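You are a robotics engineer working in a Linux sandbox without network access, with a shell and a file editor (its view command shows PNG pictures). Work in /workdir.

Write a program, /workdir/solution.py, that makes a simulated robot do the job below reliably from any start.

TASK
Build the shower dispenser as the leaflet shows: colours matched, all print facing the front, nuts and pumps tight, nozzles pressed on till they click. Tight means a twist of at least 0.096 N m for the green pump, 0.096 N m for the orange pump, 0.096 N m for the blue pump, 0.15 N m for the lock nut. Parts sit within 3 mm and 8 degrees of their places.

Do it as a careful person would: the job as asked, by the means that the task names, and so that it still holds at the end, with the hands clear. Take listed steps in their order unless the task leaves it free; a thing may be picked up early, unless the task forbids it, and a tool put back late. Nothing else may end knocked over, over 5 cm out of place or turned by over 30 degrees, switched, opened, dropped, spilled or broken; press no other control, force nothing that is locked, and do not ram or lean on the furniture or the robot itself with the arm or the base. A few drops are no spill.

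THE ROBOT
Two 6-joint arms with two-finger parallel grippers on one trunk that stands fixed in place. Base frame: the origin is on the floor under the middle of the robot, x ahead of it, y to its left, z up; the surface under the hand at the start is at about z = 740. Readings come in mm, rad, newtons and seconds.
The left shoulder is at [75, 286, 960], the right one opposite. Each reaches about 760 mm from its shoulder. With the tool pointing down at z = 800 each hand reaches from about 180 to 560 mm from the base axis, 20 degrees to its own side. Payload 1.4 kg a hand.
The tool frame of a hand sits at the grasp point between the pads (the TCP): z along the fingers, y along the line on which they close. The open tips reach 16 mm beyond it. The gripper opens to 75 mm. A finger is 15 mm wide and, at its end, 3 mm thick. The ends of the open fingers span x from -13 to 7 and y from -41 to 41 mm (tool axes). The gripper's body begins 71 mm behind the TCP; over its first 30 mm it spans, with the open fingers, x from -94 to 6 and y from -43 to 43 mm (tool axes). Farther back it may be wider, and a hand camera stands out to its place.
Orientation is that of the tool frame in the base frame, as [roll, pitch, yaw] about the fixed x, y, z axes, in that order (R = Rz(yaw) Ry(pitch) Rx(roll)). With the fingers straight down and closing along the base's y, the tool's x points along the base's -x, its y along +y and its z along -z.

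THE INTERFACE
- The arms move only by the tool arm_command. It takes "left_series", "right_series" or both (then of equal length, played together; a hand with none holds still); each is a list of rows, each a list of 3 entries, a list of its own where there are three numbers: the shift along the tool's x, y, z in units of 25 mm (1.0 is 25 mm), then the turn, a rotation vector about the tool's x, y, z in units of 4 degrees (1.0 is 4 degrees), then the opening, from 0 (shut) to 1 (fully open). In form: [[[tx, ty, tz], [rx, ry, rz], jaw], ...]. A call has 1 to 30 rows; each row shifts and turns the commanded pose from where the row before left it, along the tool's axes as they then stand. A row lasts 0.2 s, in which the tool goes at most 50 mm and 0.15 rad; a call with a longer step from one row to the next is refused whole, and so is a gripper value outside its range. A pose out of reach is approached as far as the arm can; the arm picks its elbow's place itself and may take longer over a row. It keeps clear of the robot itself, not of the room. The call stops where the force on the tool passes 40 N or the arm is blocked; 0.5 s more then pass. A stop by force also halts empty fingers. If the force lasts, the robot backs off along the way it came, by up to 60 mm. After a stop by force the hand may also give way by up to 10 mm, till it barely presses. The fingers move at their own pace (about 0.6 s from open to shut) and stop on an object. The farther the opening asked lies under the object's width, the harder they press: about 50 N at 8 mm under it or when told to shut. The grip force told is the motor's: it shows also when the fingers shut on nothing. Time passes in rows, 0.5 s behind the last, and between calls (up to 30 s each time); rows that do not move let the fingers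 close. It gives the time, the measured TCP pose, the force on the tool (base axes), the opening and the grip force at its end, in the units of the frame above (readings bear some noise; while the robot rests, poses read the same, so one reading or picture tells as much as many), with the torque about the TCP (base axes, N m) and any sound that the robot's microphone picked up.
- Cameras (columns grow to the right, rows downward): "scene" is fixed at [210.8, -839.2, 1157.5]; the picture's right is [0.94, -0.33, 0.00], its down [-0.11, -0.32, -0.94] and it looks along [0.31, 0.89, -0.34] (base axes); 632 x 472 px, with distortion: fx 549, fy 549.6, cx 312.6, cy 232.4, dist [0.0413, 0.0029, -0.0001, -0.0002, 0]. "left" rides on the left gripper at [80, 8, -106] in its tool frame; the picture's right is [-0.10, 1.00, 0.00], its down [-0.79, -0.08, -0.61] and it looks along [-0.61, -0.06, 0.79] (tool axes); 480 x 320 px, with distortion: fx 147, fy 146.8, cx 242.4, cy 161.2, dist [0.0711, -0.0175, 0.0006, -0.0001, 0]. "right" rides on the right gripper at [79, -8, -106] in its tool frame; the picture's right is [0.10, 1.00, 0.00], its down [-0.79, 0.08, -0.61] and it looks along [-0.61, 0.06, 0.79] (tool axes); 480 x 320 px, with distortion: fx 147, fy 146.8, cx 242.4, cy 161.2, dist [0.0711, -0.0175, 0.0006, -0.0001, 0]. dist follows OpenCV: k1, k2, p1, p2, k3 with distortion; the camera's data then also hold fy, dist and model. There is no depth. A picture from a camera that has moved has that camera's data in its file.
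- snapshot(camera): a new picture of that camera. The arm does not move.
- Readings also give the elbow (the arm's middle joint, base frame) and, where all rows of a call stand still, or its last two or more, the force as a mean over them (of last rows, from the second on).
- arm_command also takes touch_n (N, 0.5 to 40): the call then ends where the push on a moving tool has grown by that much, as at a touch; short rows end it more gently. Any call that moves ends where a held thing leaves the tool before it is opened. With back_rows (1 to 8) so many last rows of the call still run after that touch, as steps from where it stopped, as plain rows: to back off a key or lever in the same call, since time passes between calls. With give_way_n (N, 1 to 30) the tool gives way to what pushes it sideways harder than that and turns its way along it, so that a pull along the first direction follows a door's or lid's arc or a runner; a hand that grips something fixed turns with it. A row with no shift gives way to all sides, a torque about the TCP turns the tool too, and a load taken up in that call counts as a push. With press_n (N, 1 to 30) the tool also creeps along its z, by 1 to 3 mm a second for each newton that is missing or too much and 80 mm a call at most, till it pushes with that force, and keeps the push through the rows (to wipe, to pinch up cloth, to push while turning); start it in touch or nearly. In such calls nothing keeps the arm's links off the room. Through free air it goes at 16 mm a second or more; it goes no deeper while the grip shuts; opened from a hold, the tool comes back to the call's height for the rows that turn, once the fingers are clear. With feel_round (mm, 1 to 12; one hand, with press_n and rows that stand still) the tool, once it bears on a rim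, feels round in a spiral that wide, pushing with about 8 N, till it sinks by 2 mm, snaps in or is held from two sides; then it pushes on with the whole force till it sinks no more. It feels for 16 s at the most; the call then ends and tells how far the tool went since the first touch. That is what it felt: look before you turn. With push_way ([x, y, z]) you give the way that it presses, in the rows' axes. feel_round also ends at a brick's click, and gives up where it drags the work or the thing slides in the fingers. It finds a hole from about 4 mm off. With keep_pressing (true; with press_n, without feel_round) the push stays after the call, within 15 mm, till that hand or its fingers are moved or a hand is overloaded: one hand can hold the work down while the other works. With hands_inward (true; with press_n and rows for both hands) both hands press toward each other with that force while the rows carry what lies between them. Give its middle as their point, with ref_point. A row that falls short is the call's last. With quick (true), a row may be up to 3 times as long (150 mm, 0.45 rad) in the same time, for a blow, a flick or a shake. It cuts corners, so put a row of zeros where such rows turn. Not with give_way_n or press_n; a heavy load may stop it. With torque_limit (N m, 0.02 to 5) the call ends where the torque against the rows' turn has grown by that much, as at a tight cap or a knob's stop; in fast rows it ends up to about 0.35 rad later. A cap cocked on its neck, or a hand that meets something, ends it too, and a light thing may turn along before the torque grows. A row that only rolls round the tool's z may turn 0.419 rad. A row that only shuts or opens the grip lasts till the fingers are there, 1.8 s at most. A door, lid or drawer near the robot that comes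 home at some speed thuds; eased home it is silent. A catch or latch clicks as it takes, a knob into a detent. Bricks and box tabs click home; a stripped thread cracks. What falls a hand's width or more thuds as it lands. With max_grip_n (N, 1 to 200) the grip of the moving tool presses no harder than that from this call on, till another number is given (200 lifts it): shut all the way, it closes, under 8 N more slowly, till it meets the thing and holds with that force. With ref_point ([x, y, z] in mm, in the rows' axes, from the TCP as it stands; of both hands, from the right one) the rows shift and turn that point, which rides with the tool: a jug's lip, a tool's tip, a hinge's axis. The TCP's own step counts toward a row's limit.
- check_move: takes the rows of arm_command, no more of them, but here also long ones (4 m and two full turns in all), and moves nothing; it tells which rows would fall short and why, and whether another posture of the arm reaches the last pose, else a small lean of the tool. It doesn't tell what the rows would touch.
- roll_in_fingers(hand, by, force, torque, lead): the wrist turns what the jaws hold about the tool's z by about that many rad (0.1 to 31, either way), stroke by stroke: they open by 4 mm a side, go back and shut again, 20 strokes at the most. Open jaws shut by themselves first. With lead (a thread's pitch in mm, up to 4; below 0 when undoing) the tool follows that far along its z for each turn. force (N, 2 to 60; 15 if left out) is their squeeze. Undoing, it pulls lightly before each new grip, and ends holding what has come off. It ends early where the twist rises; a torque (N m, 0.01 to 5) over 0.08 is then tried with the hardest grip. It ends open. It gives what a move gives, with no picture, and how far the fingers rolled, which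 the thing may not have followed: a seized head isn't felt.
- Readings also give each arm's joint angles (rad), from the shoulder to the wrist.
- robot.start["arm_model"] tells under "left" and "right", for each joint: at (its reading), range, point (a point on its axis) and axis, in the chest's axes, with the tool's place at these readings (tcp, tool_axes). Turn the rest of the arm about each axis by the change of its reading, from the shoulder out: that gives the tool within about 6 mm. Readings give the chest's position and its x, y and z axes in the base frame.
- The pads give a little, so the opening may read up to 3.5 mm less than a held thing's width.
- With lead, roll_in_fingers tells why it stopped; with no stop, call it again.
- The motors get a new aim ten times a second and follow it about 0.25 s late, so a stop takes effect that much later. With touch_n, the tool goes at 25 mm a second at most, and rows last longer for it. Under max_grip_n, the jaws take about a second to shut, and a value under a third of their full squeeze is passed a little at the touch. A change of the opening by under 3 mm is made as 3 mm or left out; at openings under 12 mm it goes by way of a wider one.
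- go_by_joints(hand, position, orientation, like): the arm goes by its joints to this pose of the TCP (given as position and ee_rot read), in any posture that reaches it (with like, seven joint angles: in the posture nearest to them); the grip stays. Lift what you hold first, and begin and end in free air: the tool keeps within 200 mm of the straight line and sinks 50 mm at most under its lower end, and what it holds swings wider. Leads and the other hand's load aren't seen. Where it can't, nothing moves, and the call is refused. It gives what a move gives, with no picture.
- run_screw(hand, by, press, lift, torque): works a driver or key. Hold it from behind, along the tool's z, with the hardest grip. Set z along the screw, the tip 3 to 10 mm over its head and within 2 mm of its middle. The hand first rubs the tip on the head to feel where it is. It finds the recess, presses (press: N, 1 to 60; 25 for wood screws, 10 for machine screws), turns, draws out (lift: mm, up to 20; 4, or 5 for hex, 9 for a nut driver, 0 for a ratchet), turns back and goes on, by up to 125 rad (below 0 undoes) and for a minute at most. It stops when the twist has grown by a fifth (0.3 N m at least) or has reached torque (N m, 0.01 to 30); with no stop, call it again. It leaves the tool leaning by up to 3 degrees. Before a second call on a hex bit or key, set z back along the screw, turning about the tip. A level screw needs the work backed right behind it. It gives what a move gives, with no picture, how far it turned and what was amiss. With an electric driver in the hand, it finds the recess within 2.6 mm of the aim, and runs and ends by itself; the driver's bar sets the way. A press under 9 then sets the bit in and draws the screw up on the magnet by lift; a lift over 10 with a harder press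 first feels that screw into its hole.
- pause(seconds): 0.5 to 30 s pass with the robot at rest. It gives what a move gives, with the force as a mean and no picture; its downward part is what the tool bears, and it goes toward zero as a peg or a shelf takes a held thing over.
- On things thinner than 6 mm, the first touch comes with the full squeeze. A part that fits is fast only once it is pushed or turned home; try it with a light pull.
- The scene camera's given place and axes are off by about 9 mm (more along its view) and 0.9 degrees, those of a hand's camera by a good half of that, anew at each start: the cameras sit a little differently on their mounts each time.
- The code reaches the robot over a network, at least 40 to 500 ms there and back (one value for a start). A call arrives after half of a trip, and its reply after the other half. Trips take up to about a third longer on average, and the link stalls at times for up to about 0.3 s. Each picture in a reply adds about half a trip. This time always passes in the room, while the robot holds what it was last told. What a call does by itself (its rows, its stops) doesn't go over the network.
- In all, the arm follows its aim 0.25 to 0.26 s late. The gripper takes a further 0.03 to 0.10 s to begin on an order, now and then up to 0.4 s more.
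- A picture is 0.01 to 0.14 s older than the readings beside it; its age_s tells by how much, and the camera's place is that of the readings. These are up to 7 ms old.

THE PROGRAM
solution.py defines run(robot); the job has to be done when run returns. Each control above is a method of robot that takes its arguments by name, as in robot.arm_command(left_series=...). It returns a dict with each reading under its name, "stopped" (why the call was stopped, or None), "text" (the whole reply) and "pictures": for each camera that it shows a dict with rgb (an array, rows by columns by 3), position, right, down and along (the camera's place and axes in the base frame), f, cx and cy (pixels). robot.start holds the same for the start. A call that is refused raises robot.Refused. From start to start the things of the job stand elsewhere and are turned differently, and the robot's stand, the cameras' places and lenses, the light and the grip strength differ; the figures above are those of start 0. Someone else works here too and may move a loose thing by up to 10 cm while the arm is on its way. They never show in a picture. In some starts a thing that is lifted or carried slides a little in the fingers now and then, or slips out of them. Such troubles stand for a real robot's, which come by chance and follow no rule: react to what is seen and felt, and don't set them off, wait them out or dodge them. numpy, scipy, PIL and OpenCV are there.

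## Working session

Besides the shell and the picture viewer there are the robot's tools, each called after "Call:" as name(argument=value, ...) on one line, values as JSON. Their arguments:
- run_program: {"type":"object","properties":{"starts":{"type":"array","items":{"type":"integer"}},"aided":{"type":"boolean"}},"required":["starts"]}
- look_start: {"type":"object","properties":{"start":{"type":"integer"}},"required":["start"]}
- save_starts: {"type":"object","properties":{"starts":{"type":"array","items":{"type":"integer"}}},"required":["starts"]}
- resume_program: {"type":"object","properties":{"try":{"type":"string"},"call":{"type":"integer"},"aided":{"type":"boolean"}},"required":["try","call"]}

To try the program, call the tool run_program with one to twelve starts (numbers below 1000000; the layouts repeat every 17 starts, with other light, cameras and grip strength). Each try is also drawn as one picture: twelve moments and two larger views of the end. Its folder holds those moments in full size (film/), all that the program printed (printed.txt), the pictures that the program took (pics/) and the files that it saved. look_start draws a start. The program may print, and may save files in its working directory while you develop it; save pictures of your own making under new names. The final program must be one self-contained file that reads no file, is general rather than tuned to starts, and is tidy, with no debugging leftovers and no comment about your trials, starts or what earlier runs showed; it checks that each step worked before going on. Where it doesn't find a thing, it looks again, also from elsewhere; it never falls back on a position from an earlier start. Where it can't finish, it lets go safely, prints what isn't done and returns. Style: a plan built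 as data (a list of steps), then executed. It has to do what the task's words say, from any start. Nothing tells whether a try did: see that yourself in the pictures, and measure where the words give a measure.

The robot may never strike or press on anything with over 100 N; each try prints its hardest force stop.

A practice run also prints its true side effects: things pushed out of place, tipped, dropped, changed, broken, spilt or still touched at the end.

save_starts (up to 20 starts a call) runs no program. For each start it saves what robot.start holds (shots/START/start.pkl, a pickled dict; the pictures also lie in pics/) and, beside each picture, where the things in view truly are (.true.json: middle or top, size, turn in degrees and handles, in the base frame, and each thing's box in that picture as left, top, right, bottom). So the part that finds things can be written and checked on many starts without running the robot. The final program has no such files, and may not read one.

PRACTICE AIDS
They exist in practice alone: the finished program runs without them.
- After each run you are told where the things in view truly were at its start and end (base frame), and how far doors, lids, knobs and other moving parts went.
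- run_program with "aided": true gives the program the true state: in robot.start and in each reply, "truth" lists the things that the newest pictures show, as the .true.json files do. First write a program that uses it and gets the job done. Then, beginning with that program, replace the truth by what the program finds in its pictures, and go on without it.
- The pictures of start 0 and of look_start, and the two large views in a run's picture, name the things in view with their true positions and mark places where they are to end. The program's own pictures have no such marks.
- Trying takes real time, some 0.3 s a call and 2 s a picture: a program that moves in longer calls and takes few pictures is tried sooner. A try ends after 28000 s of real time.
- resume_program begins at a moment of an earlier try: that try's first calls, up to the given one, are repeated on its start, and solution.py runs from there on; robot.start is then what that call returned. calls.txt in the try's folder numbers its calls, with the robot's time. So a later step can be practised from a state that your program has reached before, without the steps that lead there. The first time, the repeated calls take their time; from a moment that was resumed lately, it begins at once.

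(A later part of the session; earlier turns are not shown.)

```bash
cd /workdir && wc -l src/*.py && ls e2*.py && cat stub.py && (time python3 dry.py "[11,13]" 7 c) 2>&1 | tail -30
```

```text
   121 src/a_base.py
   134 src/b_shape.py
    74 src/c_kin.py
   255 src/d_things.py
    80 src/e_arm.py
   180 src/f_picture.py
   382 src/g_map.py
   102 src/h_space.py
   192 src/i_rig.py
   142 src/j_carry.py
   153 src/k_find.py
   166 src/l_hands.py
   132 src/m_fit.py
   127 src/n_slide.py
   108 src/o_screw.py
   157 src/p_job.py
  2505 total
e2.py
e20.py
e21.py
e22.py
e23.py
e24.py
e25.py
e26.py
import sys; sys.path.insert(0,'/workdir')
from dev import *
def run(robot): full(robot,maxt=12)
green nozzle, attempt 1: the green nozzle did not click
11 914s 121pics cpu43 gfla:L25 park stand:L30 >[412,-84]-90 gfla:L25 ofla:L25 bfla:R35 gnam:L20 park gnam:L50 onam:L10 park onam:L45 bnam:L10 park bnam:R45 bar:R20 fnut:R20 wL10/225 snut:R10 wR0/232 gpum:R30 wR10/225 opum:R30 wR0/225 bpum:R20 wR0/225 gnoz:R40 soft4.0 gnoz:R20 soft3.4 onoz:R30 soft3.4 bnoz:R10 soft2.7 
green nozzle, attempt 1: the green nozzle did not click
13 958s 123pics cpu41 stand:L20 >[426,-42]-61 stand:R10 >[440,-42]-90 gfla:L25 ofla:L25 bfla:R25 gnam:L20 park gnam:L50 onam:L10 park onam:L45 bnam:L20 park bnam:R45 bar:R20 fnut:R30 wL10/225 snut:R10 wR0/232 gpum:R30 wL10/165 opum:R30 wR10/218 bpum:R30 wR0/232 gnoz:R20 soft4.1 gnoz:L20 soft3.7 onoz:R0 park onoz:R20 soft3.5 bnoz:R20 soft3.4 

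real	1m24.825s
user	1m21.666s
sys	0m0.774s
```

```bash
cd /workdir && cat src/m_fit.py
```

```text
# ---------------------------------------------------------------- fitting parts in

SEATED = np.array([0.5, 0.5, 1.0, 0.005, 0.005, 0.008])
ABOVE = 10.0    # mm over a rim at which a part is lined up
ASIDE = 1.3 * np.array([0 * X, 0 * X, Y, -Y, X, -X])    # where one try after another aims


def spiral(pose, radius, count=25):
    """Poses that wind outward round this one and come back to it, with a slight twist to and fro."""
    rows = np.arange(count)
    radii, angles = radius * np.interp(rows, [0, 0.75 * count, count - 3, count - 1], [0.25, 1, 1, 0]), rows * 0.86
    shifts = np.outer(radii * np.cos(angles), X) + np.outer(radii * np.sin(angles), Y)
    return nudged(pose, np.c_[shifts, np.outer(radius / 4 * DEG * np.sin(0.54 * rows), Z)])


class Fitter(Hands):
    """Lines a held part up with its seat by sight, and finds the way in by feel."""

    def place_on(self, thing, host):
        return inverse(host.pose) @ thing.pose

    def rise_over(self, thing, host, seat):
        """How far the thing is above its seat."""
        return (self.place_on(thing, host) - seat)[2, 3]

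    def is_over(self, thing, host, seat, rise):
        """Whether the thing is right above its seat, by no more than this."""
        return self.rise_over(thing, host, seat) < rise and norm((self.place_on(thing, host) - seat)[:2, 3]) < 5.5

    def built(self):
        """The stand and the parts on it."""
        stand = self.things["stand"]
        return [thing for thing in self.map.known() if thing.base is stand]

    def look_at_work(self, arm, *wanted):
        """Looks at the stand with its parts, and at other things; says whether the stand is where it was."""
        built = self.built()
        self.map.loosen(built[0], MOVED / 5)
        self.look(arm, *dict.fromkeys([*built, *wanted]))
        return any(self.fits[thing] for thing in built)

    def check_work(self, arm, *wanted):
        """Makes sure that the stand is still there."""
        if not self.look_at_work(arm, *wanted):
            self.map.lose(self.things["stand"])
            raise Trouble("the stand is not where it was")

    def line_up(self, thing, host, seat, rise, moves=3):
        """Brings the held thing to this height over its seat, by looks at it and at the stand."""
        arm = thing.parent
        for attempt in range(moves + 1):
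            self.look_at_work(arm, thing)
            tool = self.correct(thing, host.pose @ seat, rise)
            miss = step_between(thing.pose, tool @ thing.local) * [1, 1, 0.2, 30, 30, 30]
            if attempt == moves or max(norm(miss[:3]), norm(miss[3:])) < 0.9 + 0.3 * attempt:
                return
            self.settle(arm, tool)

    def grope(self, thing, host, poses, down=0.7, along=0.0):
        """Feels along these poses in the host's frame, pushing so hard down and along its x; bears down at the last."""
        rows, count = np.arange(len(poses) + 5), len(poses)
        forces = np.outer(np.interp(rows, [0, 4, count - 4, count], [0, along, along, 0]), host.pose[:3, 0])
        forces -= np.outer(np.where(rows < count, down, 2.5), Z)
        self.feel(thing.parent, self.tool_for(thing, host.pose @ poses[np.minimum(rows, count - 1)]), forces)

    def feel_in(self, thing, host, seat, rim, aside):
        """Lowers the held thing onto a rim and feels round till it sinks; says whether it did."""
        arm, passed, aim = thing.parent, rim - 3, shifted(seat, aside + (rim - 1.5) * Z)
        self.line_up(thing, host, shifted(seat, aside), rim + ABOVE)
        if rim < 3.5:       # too little depth to tell by sight: the rim is touched beside the hole first
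            beside = shifted(aim, 3.5 * unit(aside + 0.1 * (X + Y)))
            self.ease(arm, self.tool_for(thing, host.pose @ beside), speed=25)
            self.grope(thing, host, beside[None])
            passed = max(self.rise_over(thing, host, seat) - 1.5, rim - 3.8)
        else:
            self.ease(arm, self.tool_for(thing, host.pose @ aim, -4), speed=25)
        for radius in (3, 5.5):
            if self.rise_over(thing, host, seat) > passed:
                self.grope(thing, host, spiral(aim, radius))
        if self.rise_over(thing, host, seat) > passed:
            return False
        self.look_at_work(arm, thing)
        return self.rise_over(thing, host, seat) < rim + 0.5

    def insert(self, thing, host, seat, rim):
        """Takes the held thing past a rim at this height over its seat."""
        arm = thing.parent
        for aside in ASIDE:
            self.settle(arm, self.tool_for(thing, host.pose @ shifted(seat, aside), rim + ABOVE), speed=70)
            if self.feel_in(thing, host, seat, rim, aside):
                return
            self.glide(arm, shifted(arm.pose, 7 * Z))
        raise Trouble(f"the {thing.name} did not go in")

    def slot_in(self, thing, host, seat, rim):
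        """Sweeps one lower corner of the held plate into its slot, slides it to the slot's end and rights the plate."""
        arm, sides, rows = thing.parent, np.array([1, -1]), np.arange(25)
        corners = frame(np.outer(sides, X) * thing.kind.corners[:, 0].max())
        choices = shifted(seat @ corners @ spun(Y, 8 * sides) @ inverse(corners), rim * Z - 4 * np.outer(sides, X))
        choice = strain(arm, self.tool_for(thing, host.pose @ choices), HOVER, least=0).argmin()
        tilted, side = choices[choice], sides[choice]
        sweep = np.outer(np.interp(rows, [4, 12, 21, 24], [-3, 3.5, -3.5, 0]), Y)
        sweep += np.outer(np.interp(rows, [0, 4, 12, 24], [5, -2.5, -4, -6]), Z)
        for aside in (0, 1.5, -1, 2.5, 0):
            start = shifted(tilted, (aside - 3) * Y)
            self.settle(arm, self.tool_for(thing, host.pose @ start, 7), speed=70)
            self.line_up(thing, host, start, 7, moves=2)
            self.grope(thing, host, shifted(tilted, sweep + aside * Y))
            _, y, z = (self.place_on(thing, host) - tilted)[:3, 3]
            if z < -3.5 and abs(y) < 4.5:
                at_end = shifted(tilted, [4 * side, y, -rim])
                poses = between(at_end, shifted(seat, y * Y), np.interp(rows[:17], [8, 16], [0, 1]))
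                self.grope(thing, host, poses, down=2.5, along=1.2 * side)
                if self.rise_over(thing, host, seat) < rim - 4.5:
                    return
            self.glide(arm, shifted(arm.pose, (rim + 8 - self.rise_over(thing, host, seat)) * Z))
        raise Trouble(f"the {thing.name} did not go in")

    def push_home(self, thing, host, seat):
        """Takes an inserted thing straight down to its seat."""
        arm, aside = thing.parent, (self.place_on(thing, host) - seat)[:3, 3] * [1, 1, 0]
        tool = self.tool_for(thing, host.pose @ shifted(seat, aside), -3)
        self.ease(arm, tool)
        for sideways, down in ((1.5, 3), (3, 6), (3, 10)):
            if self.rise_over(thing, host, seat) > 1.6:
                self.scrub(arm, tool, sideways, down)
                self.look_at_work(arm, thing)
        if not self.is_over(thing, host, seat, 3):
            self.glide(arm, shifted(tool, 35 * Z))
            raise Trouble(f"the {thing.name} did not go all the way down")
```

```bash
cd /workdir && cat src/p_job.py src/o_screw.py
```

```text
# ---------------------------------------------------------------- the job

# A part goes to one of its seats in its host's frame. On the way down it passes rims at these heights over
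# the seat, and stops at its entry, from where it is screwed or pressed home. With peek, it is first held so far
# in front of its seat, where it does not hide the stand. The cost rates the hand's poses at the seat.
Step = namedtuple("Step", "action part host seats rims entry thread peek cost",
                  defaults=(None, None, (), 0.0, None, 0.0, lean_cost(60)))
NUT_THREAD = Thread(width=21.4, height=4.0, newtons=200, twist=0.15, turns=6.2)
PUMP_THREAD = Thread(width=31.8, height=101.0, newtons=21, twist=0.096, turns=2.0)
TRIES = 10


def seats_at(x, y, z, yaws=(0,)):
    return frame((x, y, z)) @ spun(Z, yaws)


PLAN = [
    [Step("slide_stand", "stand")],
    [Step("set_in", f"{colour} flask", "stand", seats_at(x, ROW, FLOOR), (POCKET_TOP - FLOOR,), cost=lean_cost(42))
     for colour, x in POCKETS.items()],
    [Step("set_in", f"{colour} nameplate", "stand", seats_at(x, SLOT_ROW, FLOOR), (SLOT_TOP - FLOOR,))
     for colour, x in POCKETS.items()],
    [Step("set_in", "bar", "stand", seats_at(0, ROW, POST_TOP, (0, 180)), (STUD_TOP - POST_TOP,), peek=55.0)],
    [Step("screw_on", f"{which} nut", "stand", seats_at(x, ROW, POST_TOP + 6, ALL_ROUND), (11.8,), 7.5, NUT_THREAD)
     for which, x in zip(("first", "second"), POSTS)],
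    [Step("screw_on", f"{colour} pump", f"{colour} flask", seats_at(0, 0, 18.6, ALL_ROUND), (111.4, 31.4, 13.4), 6.2, PUMP_THREAD)
     for colour in COLOURS],
    [Step("click_on", f"{colour} nozzle", f"{colour} pump", seats_at(0, 0, 124), (10.0,), 7.3, cost=give_cost)
     for colour in COLOURS],
]


class Builder(Fastener):
    """Carries out the plan, and tidies up after a step that went wrong."""

    def parts_of(self, step):
        return self.things[step.part], self.things[step.host]

    def sits(self, step, higher=0.0):
        """Whether the map has the step's part in one of its seats, or at most so much higher."""
        thing, host = self.parts_of(step)
        miss = step_between(step.seats, self.place_on(thing, host))
        upright = norm(miss[:, 3:5] if thing.kind.round else miss[:, 3:]) < 8 * DEG
        low = (miss[:, 2] > -3.5) & (miss[:, 2] < 3.5 + higher)
        return thing.parent not in self.arms and (upright & low & (norm(miss[:, :2]) < 4.5)).any()

    def is_placed(self, step, higher=0.0):
        """The same for a part that may be lost and has to be searched first."""
        thing, host = self.parts_of(step)
        if not thing.known:
            self.search(thing, likely=host.pose @ shifted(step.seats[0], np.outer(np.unique([0, step.entry]), Z)))
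        if self.sits(step, higher) and thing.parent is None:
            self.map.put(thing, thing.pose, SEATED, host)
        return thing.parent is host

    def confirm(self, step):
        """Looks whether the part that was just let go sits in its place; in doubt, from several sides."""
        thing = self.things[step.part]
        self.look_at_work(self.busy, thing)
        if not self.fits[thing] or not self.sits(step):
            self.map.lose(thing)
        if not self.is_placed(step):
            raise Trouble(f"the {thing.name} is not in its place")

    def bring(self, step):
        """Fetches the step's part and lowers it past its rims; gives the seat chosen."""
        thing, host = self.parts_of(step)
        entries = shifted(step.seats, step.entry * Z)
        choice = self.fetch(thing, lambda: host.pose @ entries, step.cost, oriented=True)
        rims = np.array(step.rims) - step.entry
        self.carry_over(thing, host.pose @ shifted(entries[choice], -step.peek * Y), rims[0] + 20)
        self.check_work(thing.parent, thing)
        for rim in rims:
            (self.slot_in if thing.name.endswith("plate") else self.insert)(thing, host, entries[choice], rim)
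        return step.seats[choice]

    def set_in(self, step):
        thing, host = self.parts_of(step)
        if not self.is_placed(step):
            seat = self.bring(step)
            self.push_home(thing, host, seat)
            self.let_go(thing.parent, thing, host.pose @ seat, SEATED, host)
            self.confirm(step)

    def screw_on(self, step):
        thing, host = self.parts_of(step)
        if not self.is_placed(step, higher=step.entry):
            entry = shifted(self.bring(step), step.entry * Z)
            self.let_go(thing.parent, thing, host.pose @ entry, SEATED, host)
        self.screw_down(thing, host, step.seats[0], step.thread)
        self.look_at_work(self.busy, thing)
        if not self.sits(step):
            raise Trouble(f"the {thing.name} came tight above its seat")

    def click_on(self, step):
        thing, host = self.parts_of(step)
        if thing.latched:
            return
        if self.is_placed(step, higher=step.entry):
            self.grip_in_place(thing)
        else:
            self.bring(step)
        arm, seat = thing.parent, step.seats[0]
        thing.latched = self.press(arm)
        if not thing.latched:
            self.look_at_work(arm, thing)
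            if not self.is_over(thing, host, seat, step.entry + 1):
                raise Trouble(f"the {thing.name} is not on its stem")
        self.let_go(arm, thing, host.pose @ shifted(seat, 3 * (not thing.latched) * Z), SEATED, host)
        if not thing.latched:
            self.map.lose(thing)
            raise Trouble(f"the {thing.name} did not click")

    def attempt(self, step, afresh):
        """Gets the hands clear and tries a step; afresh, it does not go on with a part that is held already."""
        self.get_clear()
        if not self.things["stand"].known:
            self.search(self.things["stand"])
        self.empty_hands(but=None if afresh else self.things[step.part])
        getattr(self, step.action)(step)

    def carry_out(self, plan):
        """Does the stages in their order, and the steps of a stage in any; gives the steps not done."""
        left = [step for stage in plan for step in stage]
        for stage in plan:
            queue = [(step, 0) for step in stage]
            while queue:
                step, failures = queue.pop(0)
                try:
                    self.attempt(step, afresh=failures % 2 == 0)
                    left = [other for other in left if other is not step]
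                except Trouble as trouble:
                    failures += 1
                    print(f"{step.part}, attempt {failures}: {trouble}")
                    if failures == TRIES:
                        return left
                    if isinstance(trouble, NoGrasp) and self.things[step.part].parent is None:
                        self.map.lose(self.things[step.part])
                    queue.insert(0 if failures % 3 else len(queue), (step, failures))
        return left

    def withdraw(self):
        """Sets down what is still held, and takes the hands away."""
        for action in (self.get_clear, self.empty_hands, self.get_clear, lambda: self.travel(self.busy, self.busy.resting)):
            with contextlib.suppress(Trouble):
                action()


def run(robot):
    builder = Builder(robot)
    with contextlib.suppress(Trouble):
        builder.survey()
    left = builder.carry_out(PLAN)
    builder.withdraw()
    print("Not done: " + ", ".join(step.part for step in left) if left else "The dispenser is built.")


# ---------------------------------------------------------------- screwing and pressing

Thread = namedtuple("Thread", "width height newtons twist turns")
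Winding = namedtuple("Winding", "arm pitch heading arc")
STROKE_GAP, STROKE_PACE = 3.0, 22.0     # mm on each side, and degrees for each row
IDLE_TWIST = 0.08                       # N m that the wrist's own friction may show


def pressing(arm, q):
    """The push of one newton downward, leant a little to spare the wrist; and the mm that the arm gives to it."""
    tools, points, _ = chain(arm.root, q)
    pads = apply(tools, PAD)
    lean = unit(pads - points[..., 3, :]) * [1, 1, 0]
    force = lean / np.maximum(norm(lean) / 0.17, 1)[..., None] - Z
    wrench = np.concatenate([force, 0 * force], -1)
    bent = chain(arm.root, q + load_torques(arm.root, q, wrench, pads) / STIFFNESS)[0]
    return wrench, norm((bent - tools)[..., :3, 3])


def give_cost(arm, tools):
    """The cost of an arm's being too soft to press hard with its tool at these poses."""
    return 5 * np.maximum(pressing(arm, arm.joints_for(tools))[1] - 3.5, 0)


def grasps_round(axis, width, headings, pitch):
    return axis @ np.array([grasp.pose for grasp in pinches((0, 0, 0), width, headings, [pitch])])


class Fastener(Slider):
    """Turns nuts and pumps tight, stroke by stroke, and presses nozzles on."""

    def winding(self, axis, width):
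        """The arm, lean and first heading that allow the longest clockwise stroke about an axis."""
        space, headings, choices = self.space(), np.arange(0, -360, -7.5), []
        for arm, pitch in itertools.product(self.arms, (0, 10, 20, 30, 40)):
            tools = grasps_round(axis, width, headings, pitch)
            free = (arm.leeway(tools).min(1) > 0.07) & (arm.leeway(shifted(tools, HOVER * Z)).min(1) > 0.03)
            free[free] = space.arm_room(arm, arm.joints_for(tools[free]), hand_skin(arm.side, round(width + 2 * STROKE_GAP))) >= 1
            runs = np.array([np.argmin(np.r_[np.roll(free, -k), False]) for k in range(len(free))])
            choices.append(Winding(arm, pitch, headings[runs.argmax()], 7.5 * (runs.max() - 1)))
        best = max(choices, key=lambda choice: choice.arc - 1.5 * choice.pitch + 25 * (choice.arm is self.busy))
        if best.arc < 45:
            raise Trouble("no hand can turn there")
        return best

    def stroke(self, axis, thread, winding, back, arc):
        """Opens, turns back by so much, grips and turns on; the fingers slip before the thread takes harm.

        Gives the twist in N m at the stroke's end."""
        arm, pitch, heading, _ = winding
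        returning = np.linspace(back, 0, 2 + int(back / STROKE_PACE))
        turning = np.r_[np.linspace(0, arc - 10, 2 + int(arc / STROKE_PACE)), arc - 3, arc]
        aims, jaws = [arm.aim], []
        for turns, down, jaw in ((returning, 0, (thread.width + 2 * STROKE_GAP) / 75), (turning, 2, 0.0)):
            path = arm.joints_for(grasps_round(axis, thread.width, heading - turns, pitch))
            lead = self.lead(arm, path[1:], push(-down * Z)) + FRICTION * np.tanh(np.diff(path, axis=0) / 0.0005)
            aims += [aims[-1], *(path[1:] + lead)]
            jaws += [jaw] * len(path)
        arm.jaw = 0.0
        self.send(arm, aims[1:], jaws, quick=True, max_grip_n=thread.newtons)
        if abs(arm.opening - thread.width) > 3:
            raise Trouble("the fingers lost the thing that they were to turn")
        return (STIFFNESS[5] * (arm.q - arm.aim)[5] + arm.wrench[5]) / 2 - IDLE_TWIST

    def screw_down(self, thing, host, seat, thread):
        """Turns a part that sits on its thread until the twist shows twice that it is tight."""
        axis = seat @ frame(thread.height * Z)
        winding = self.winding(host.pose @ axis, thread.width)
        arm = winding.arm
        first = grasps_round(axis, thread.width, [winding.heading], winding.pitch)[0]
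        arm.jaw = (thread.width + 2 * TAKING_GAP) / 75
        self.travel(arm, arm.joints_for(shifted(host.pose @ first, HOVER * Z)))
        self.check_work(arm, thing)
        self.come_down(arm, host.pose @ first)
        self.grip(arm, 0, thread.newtons)
        if abs(arm.opening - thread.width) > 3:
            self.map.lose(thing)
            raise Trouble(f"the {thing.name} is not on its thread")
        arc, turned, firm, lower = 0, 0, 0, 0.0
        while firm < 2 and turned < 360 * (thread.turns + 2.5):
            back, arc = arc, 45 if firm else winding.arc
            twist = self.stroke(shifted(host.pose @ axis, -lower * Z), thread, winding, back, arc)
            lower = np.clip(lower + 0.5 * (arm.pose - host.pose @ first)[2, 3], -5, 6)
            turned, firm = turned + arc, firm + 1 if twist > thread.twist else 0
        self.let_go(arm, thing, host.pose @ seat, SEATED, host)
        if firm < 2:
            raise Trouble(f"the {thing.name} did not come tight")

    def press(self, arm):
        """Presses down, harder and harder as far as the arm's give allows, until it clicks; says whether it did."""
        path, self.clicked = arm.q[None], False
        with contextlib.suppress(Stopped):
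            for newtons in (4, 9, 14, 20, 26, 32, 38):
                if not self.clicked and not self.astray and arm.distance_to(path[0]) < 10:
                    self.follow(arm, path, self.lead(arm, path, newtons * pressing(arm, path)[0]))
        self.astray = True
        with contextlib.suppress(Stopped):
            self.rebase()
        return self.clicked

    def grip_in_place(self, thing):
        """Grips a part where it sits, in the posture in which an arm is stiffest."""
        carry = Carrier(self.arms, self.space(thing), thing, thing.pose[None], np.zeros((0, 4, 4)), give_cost).first_carry()
        if not carry or not self.close_on(thing, carry.arm, carry.grasp):
            self.map.lose(thing)
            raise Trouble(f"the {thing.name} could not be gripped where it sits")
```

```bash
cd /workdir && cat src/i_rig.py src/e_arm.py
```

```text
# ---------------------------------------------------------------- moving and looking

EMPTY = 5.5     # shut fingers that read less hold a thin thing or none
GIVE = 135.0    # mm by which the tool may trail its aim before the robot may give that aim up
SHORT = 30.0    # the same for the end of its path
OFF_GOAL = 14.0     # and for a goal in free air


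def push(force=(0, 0, 0), torque=(0, 0, 0)):
    return np.r_[force, torque].astype(float)


class Rig:
    """The robot's controls, with the soft joints' lag made up for."""

    def __init__(self, robot):
        self.robot, self.map = robot, Map(robot.start)
        self.arms, self.things = self.map.arms, self.map.things
        self.busy, self.astray, self.clicked, self.picture, self.fits = self.arms[0], True, False, None, {}

    def call(self, control, **arguments):
        try:
            reply = getattr(self.robot, control)(**arguments)
        except self.robot.Refused as refusal:
            raise Trouble(f"{control} was refused: {refusal}") from None
        self.clicked |= any(sound in reply["text"] for sound in ("click", "snap"))
        stopped, before = reply["stopped"], [arm.opening for arm in self.arms]
        for arm in self.arms:
            arm.read(reply)
        for arm, opening in zip(self.arms, before):
            load = self.held(arm)
            if load and arm.opening < EMPTY and (opening >= EMPTY or (arm is self.busy and "left the tool" in str(stopped))):
                self.map.lose(load)
                raise Trouble(f"the {load.name} slipped out of the fingers")
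        if stopped:
            raise Stopped(f"the arm was stopped: {stopped}")

    def held(self, arm):
        return next((thing for thing in self.map.known() if thing.parent is arm), None)

    def look(self, arm, *wanted):
        """Takes a picture and corrects the map by it; says whether all wanted things were where expected."""
        self.picture = Picture(self.robot.snapshot(camera=arm.name)["pictures"][arm.name], arm)
        arm.q = self.picture.q
        if (load := self.held(arm)) in wanted:
            self.fits = self.map.take_in_held(self.picture, load, *wanted)
            if not self.fits[load] and arm.opening < EMPTY:
                self.map.lose(load)
                raise Trouble(f"the {load.name} is not seen in the fingers")
        else:
            self.fits = self.map.take_in(self.picture, *wanted)
        return all(self.fits[thing] for thing in wanted)

    def send(self, arm, aims, jaws=None, **options):
        """Sends one row for each of these aims of the joints."""
        poses = chain(arm.root, np.array([arm.aim, *aims]))[0]
        steps = inverse(poses[:-1]) @ poses[1:]
        rows = list(map(list, zip((steps[:, :3, 3] / 25).round(9).tolist(), (turn_of(steps) / 4 / DEG).round(9).tolist(),
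                                  jaws or [arm.jaw] * len(steps))))
        for part in np.array_split(np.arange(len(rows)), 1 + (len(rows) - 1) // 30):
            self.astray = True
            self.call("arm_command", **{f"{arm.name}_series": rows[part[0]:part[-1] + 1]}, **options)
            arm.aim = aims[part[-1]]
            self.astray = arm.distance_to(arm.aim) > GIVE

    def rebase(self):
        """Makes the robot's aims and the ones reckoned here the same again, after a stop."""
        for arm in self.arms if self.astray else ():
            pose, arm.aim = chain(arm.root, arm.q)[0], arm.q
            self.call("go_by_joints", hand=arm.name, position=pose[:3, 3].tolist(),
                      orientation=Rotation.from_matrix(pose[:3, :3]).as_euler("xyz").tolist())
        self.astray = False

    def lead(self, arm, path, wrench):
        """How far the aims must lie beyond the joints to exert this wrench at the pads and bear the load."""
        load = self.held(arm)
        wrench = wrench + push(Z * load.kind.weight) if load else wrench
        return load_torques(arm.root, path, wrench, apply(chain(arm.root, path)[0], PAD)) / STIFFNESS + arm.droop

    def follow(self, arm, path, lead):
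        """Sends a path of joint angles with this lead, and puts in rows where a step would be too long."""
        self.rebase()
        aims = np.vstack([arm.aim, path + lead])
        poses = chain(arm.root, aims)[0]
        steps = step_between(poses[:-1], poses[1:])
        counts = np.maximum(norm(steps[:, :3]) / 47, norm(steps[:, 3:]) / 0.145).astype(int) + 1
        self.send(arm, np.vstack([np.linspace(a, b, n + 1)[1:] for a, b, n in zip(aims, aims[1:], counts)]))
        self.astray |= arm.distance_to(path[-1]) > SHORT

    def drag_along(self, arm, path, wrench=push()):
        """Follows a path with the aims ahead by what the joints' friction takes."""
        rates = np.diff(np.vstack([arm.q, path]), axis=0)
        self.follow(arm, path, self.lead(arm, path, wrench) + FRICTION * np.tanh(rates / 0.0005))

    @staticmethod
    def pace(poses, speed):
        """Shares of the way along these poses, one for each row, with a soft start and stop."""
        steps = step_between(poses[:-1], poses[1:])
        rows = len(steps) * max(norm(steps[:, :3]).max() / (0.2 * speed), norm(steps[:, 3:]).max() / 0.135)
        count = int(rows + min(rows, 1.2)) + 1
        pace = np.minimum(np.minimum(np.arange(1, count + 1) / 1.7, np.arange(count, 0, -1) / 2.2), 1)
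        return np.cumsum(pace) / pace.sum()

    def drive(self, arm, goals, speed=215):
        """Moves the joints straight through these readings; speed is in mm a second."""
        legs = [start + np.outer(self.pace(chain(arm.root, np.linspace(start, end, 9))[0], speed), end - start)
                for start, end in zip([arm.q, *goals], goals)]
        if legs:
            self.drag_along(arm, np.vstack(legs))

    def line(self, arm, pose, shares):
        path = arm.joints_for(between(arm.pose, pose, shares))
        if leeway(path[-1]).min() < 0:
            raise Trouble(f"the {arm.name} arm cannot reach that far")
        return path

    def glide(self, arm, pose, speed=100, wrench=push()):
        """Moves the tool in a straight line."""
        self.drag_along(arm, self.line(arm, pose, self.pace(np.array([arm.pose, pose]), speed)), wrench)

    def ease(self, arm, pose, speed=40, wrench=push()):
        """Moves the tool in a straight line with a dying tremble, which frees the joints from their friction."""
        shares = np.r_[self.pace(np.array([arm.pose, pose]), speed), np.ones(4)]
        shares = np.r_[shares, np.ones(max(9 - len(shares), 0))]
        left = np.arange(len(shares))[::-1]
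        tremble = np.minimum(0.55 + 0.15 * left, 1.7) * (-1) ** left * (left > 0)
        path = self.line(arm, pose, shares)
        self.follow(arm, path, self.lead(arm, path, np.outer(shares, wrench)) + np.outer(tremble, FRICTION))

    def settle(self, arm, pose, speed=40):
        """Eases to a pose in free air, and learns by how much the joints fall short there."""
        self.ease(arm, pose, speed)
        if -10 < arm.pose[2, 3] - pose[2, 3] < 6:
            arm.droop = np.clip(arm.droop + 0.6 * (arm.joints_for(pose) - arm.q), -2 * FRICTION, 2 * FRICTION)

    def come_down(self, arm, pose):
        """Comes down on a pose from close above it, in two goes if the first falls short."""
        if norm((pose - arm.pose)[:2, 3]) > 3:
            self.glide(arm, frame([*pose[:2, 3], arm.pose[2, 3] - 10], pose[:3, :3]))
        if norm((pose - arm.pose)[:2, 3]) > OFF_GOAL:
            raise Trouble(f"the {arm.name} hand does not get over its place")
        self.settle(arm, pose, speed=50)
        if norm((pose - arm.pose)[:3, 3]) > 2.5:
            self.settle(arm, pose)

    def feel(self, arm, poses, forces):
        """Goes through these poses, one for each row, trembling and pushing with these forces."""
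        path, left = arm.joints_for(poses), np.arange(len(poses))[::-1]
        tremble = np.outer(1.5 * (-1) ** left * (left > 0), FRICTION)
        self.follow(arm, path, self.lead(arm, path, np.c_[forces, 0 * forces]) + tremble)

    def scrub(self, arm, pose, sideways, down):
        """Holds the aim at a pose and pushes down and all round in a spiral, with these forces."""
        angles = np.arange(14) * 2 * np.pi / 4.6
        swell = sideways * np.interp(np.arange(14), [0, 7, 10, 13], [0.4, 1, 1, 0])
        twist = swell * np.sin(0.63 * angles) * self.held(arm).kind.corners[:, 0].max() / 1000
        wrenches = np.c_[swell * np.cos(angles), swell * np.sin(angles), np.full(14, -down), np.outer(twist, Z)]
        path = np.tile(arm.joints_for(pose), (14, 1))
        self.follow(arm, path, self.lead(arm, path, wrenches))

    def relax(self, arm):
        """Aims the joints where they are, so that the hand pushes no more."""
        self.rebase()
        self.follow(arm, np.linspace(arm.aim, arm.q, 3)[1:], 0)

    def grip(self, arm, opening, newtons=200):
        self.rebase()
        arm.jaw = float(np.clip(opening / 75, 0, 1))
        self.send(arm, [arm.aim], max_grip_n=newtons)

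    def skin(self, arm):
        """Points on the hand and on what it holds."""
        load = self.held(arm)
        points = hand_skin(arm.side, round(arm.opening if load else max(arm.opening, 75 * arm.jaw)))
        return points if load is None else np.vstack([points, apply(load.local, kind_skin(load.kind))], dtype=np.float32)

    def space(self, *without):
        """What the hands must keep clear of; a lost stand counts at its last place."""
        return Space([thing for thing in self.things.values()
                      if (thing.known or thing.name == "stand") and thing not in without and thing.parent not in self.arms])

    def travel(self, arm, goal):
        """Takes the other arm out of the way, and goes round all things to a posture."""
        self.busy, other, arm.droop = arm, self.arms[arm.side > 0], 0.0
        if np.abs(other.q - other.resting).max() > 0.1:
            self.drive(other, self.space().route(other, other.q, other.resting, self.skin(other)))
        self.drive(arm, self.space().route(arm, arm.q, goal, self.skin(arm)))
        if arm.distance_to(goal) > OFF_GOAL:
            self.astray = True
            self.drive(arm, self.space().route(arm, arm.q, goal, self.skin(arm)))


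# ---------------------------------------------------------------- an arm and how it truly lies

SAG = np.array([0, 0.0008, 0.0008, 0.008, 0.003, 0])
ARM_SPREAD = np.array([[0.008, 0.01, 0.01, 0.04, 0.022, 0.042],    # joint offsets
                       [0, 0.0006, 0.0006, 0.003, 0.002, 0],       # sag for each N m
                       [0.0012, 0.0015, 0.002, 0.003, 0.002, 0.002],   # what changes with the posture
                       [2.5, 3, 3, 0.004, 0.007, 0.002],           # the place of its root
                       [4, 4.5, 4.5, 0.006, 0.006, 0.004]])        # the camera on its mount
WOBBLE = 2
USUAL_ERRORS = np.zeros(ARM_SPREAD.shape)
USUAL_ERRORS[0, 3], USUAL_ERRORS[3, 4] = 0.03, -0.012


def camera_pose(data):
    axes = Rotation.from_matrix(np.c_[data["right"], data["down"], data["along"]]).as_matrix()
    return frame(data["position"], axes)


class Arm:
    """One arm: its readings, and the errors that lie between them and the truth."""

    def __init__(self, name, start, first_slot):
        self.name, self.side = name, 1 if name == "left" else -1
        model, chest = start["arm_model"][name], np.array(start["chest position"])
        self.root = chest + [*model["point"][0][:2], model["point"][1][2]]
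        self.read(start)
        self.mount = inverse(chain(self.root, self.q)[0]) @ camera_pose(start["pictures"][name])
        self.errors = USUAL_ERRORS.copy()
        tool, points, axes = chain(self.root, joints_for(self.root, aimed((340, 160 * self.side, 850), 0)))
        self.swing = np.cross(axes, tool[:3, 3] - points)
        self.slot = first_slot + np.arange(ARM_SPREAD.size)
        self.aim, self.jaw, self.droop = self.q, 1.0, 0.0
        self.resting = HOME + np.eye(6)[0] * 0.8 * self.side
        self.last_look, self.tint = self.q, None

    def read(self, reply):
        turned = Rotation.from_euler("xyz", reply[f"{self.name}_ee_rot"]).as_matrix()
        self.q = joints_for(self.root, frame(reply[f"{self.name}_position"], turned))
        self.opening = reply[f"{self.name}_opening"]
        self.wrench = np.r_[reply[f"{self.name}_wrist_force"], reply[f"{self.name}_wrist_torque"]]

    def footing(self, errors):
        """The joints' offsets turn the hand but hardly shift it in the middle of its range."""
        return nudged(frame(self.root - errors[..., 0, :] @ self.swing), errors[..., 3, :]) @ frame(-self.root)

    def bend(self, q, errors):
        return errors[..., 0, :] + (SAG + errors[..., 1, :]) * weight_torques(self.root, q) + errors[..., WOBBLE, :]

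    def tool_at(self, q, errors=None):
        errors = self.errors if errors is None else errors
        return self.footing(errors) @ chain(self.root, q + self.bend(q, errors))[0]

    def camera_at(self, q, errors=None):
        errors = self.errors if errors is None else errors
        return self.tool_at(q, errors) @ nudged(self.mount, errors[..., 4, :])

    def joints_for(self, pose):
        """The readings at which the tool truly has this pose."""
        bent = joints_for(self.root, inverse(self.footing(self.errors)) @ pose)
        return bent - self.bend(bent - self.errors[0], self.errors)

    def leeway(self, pose):
        """How far each joint stays inside its range at this pose, both by its reading and as it truly stands."""
        return np.minimum(leeway(self.joints_for(pose)), leeway(joints_for(self.root, pose)) + 0.03)

    @property
    def pose(self):
        return self.tool_at(self.q)

    def distance_to(self, q):
        """How far the tool is from where these readings put it."""
        return norm((self.tool_at(q) - self.pose)[:3, 3])

    def effects(self, place, q):
        """How each error shifts and turns the tool or the camera, about the room's origin."""
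        trials = self.errors + 1e-5 * np.eye(self.errors.size).reshape(-1, *self.errors.shape)
        pose = place(q)
        return lever(-pose[:3, 3]) @ step_between(pose, place(q, trials)).T / 1e-5
```

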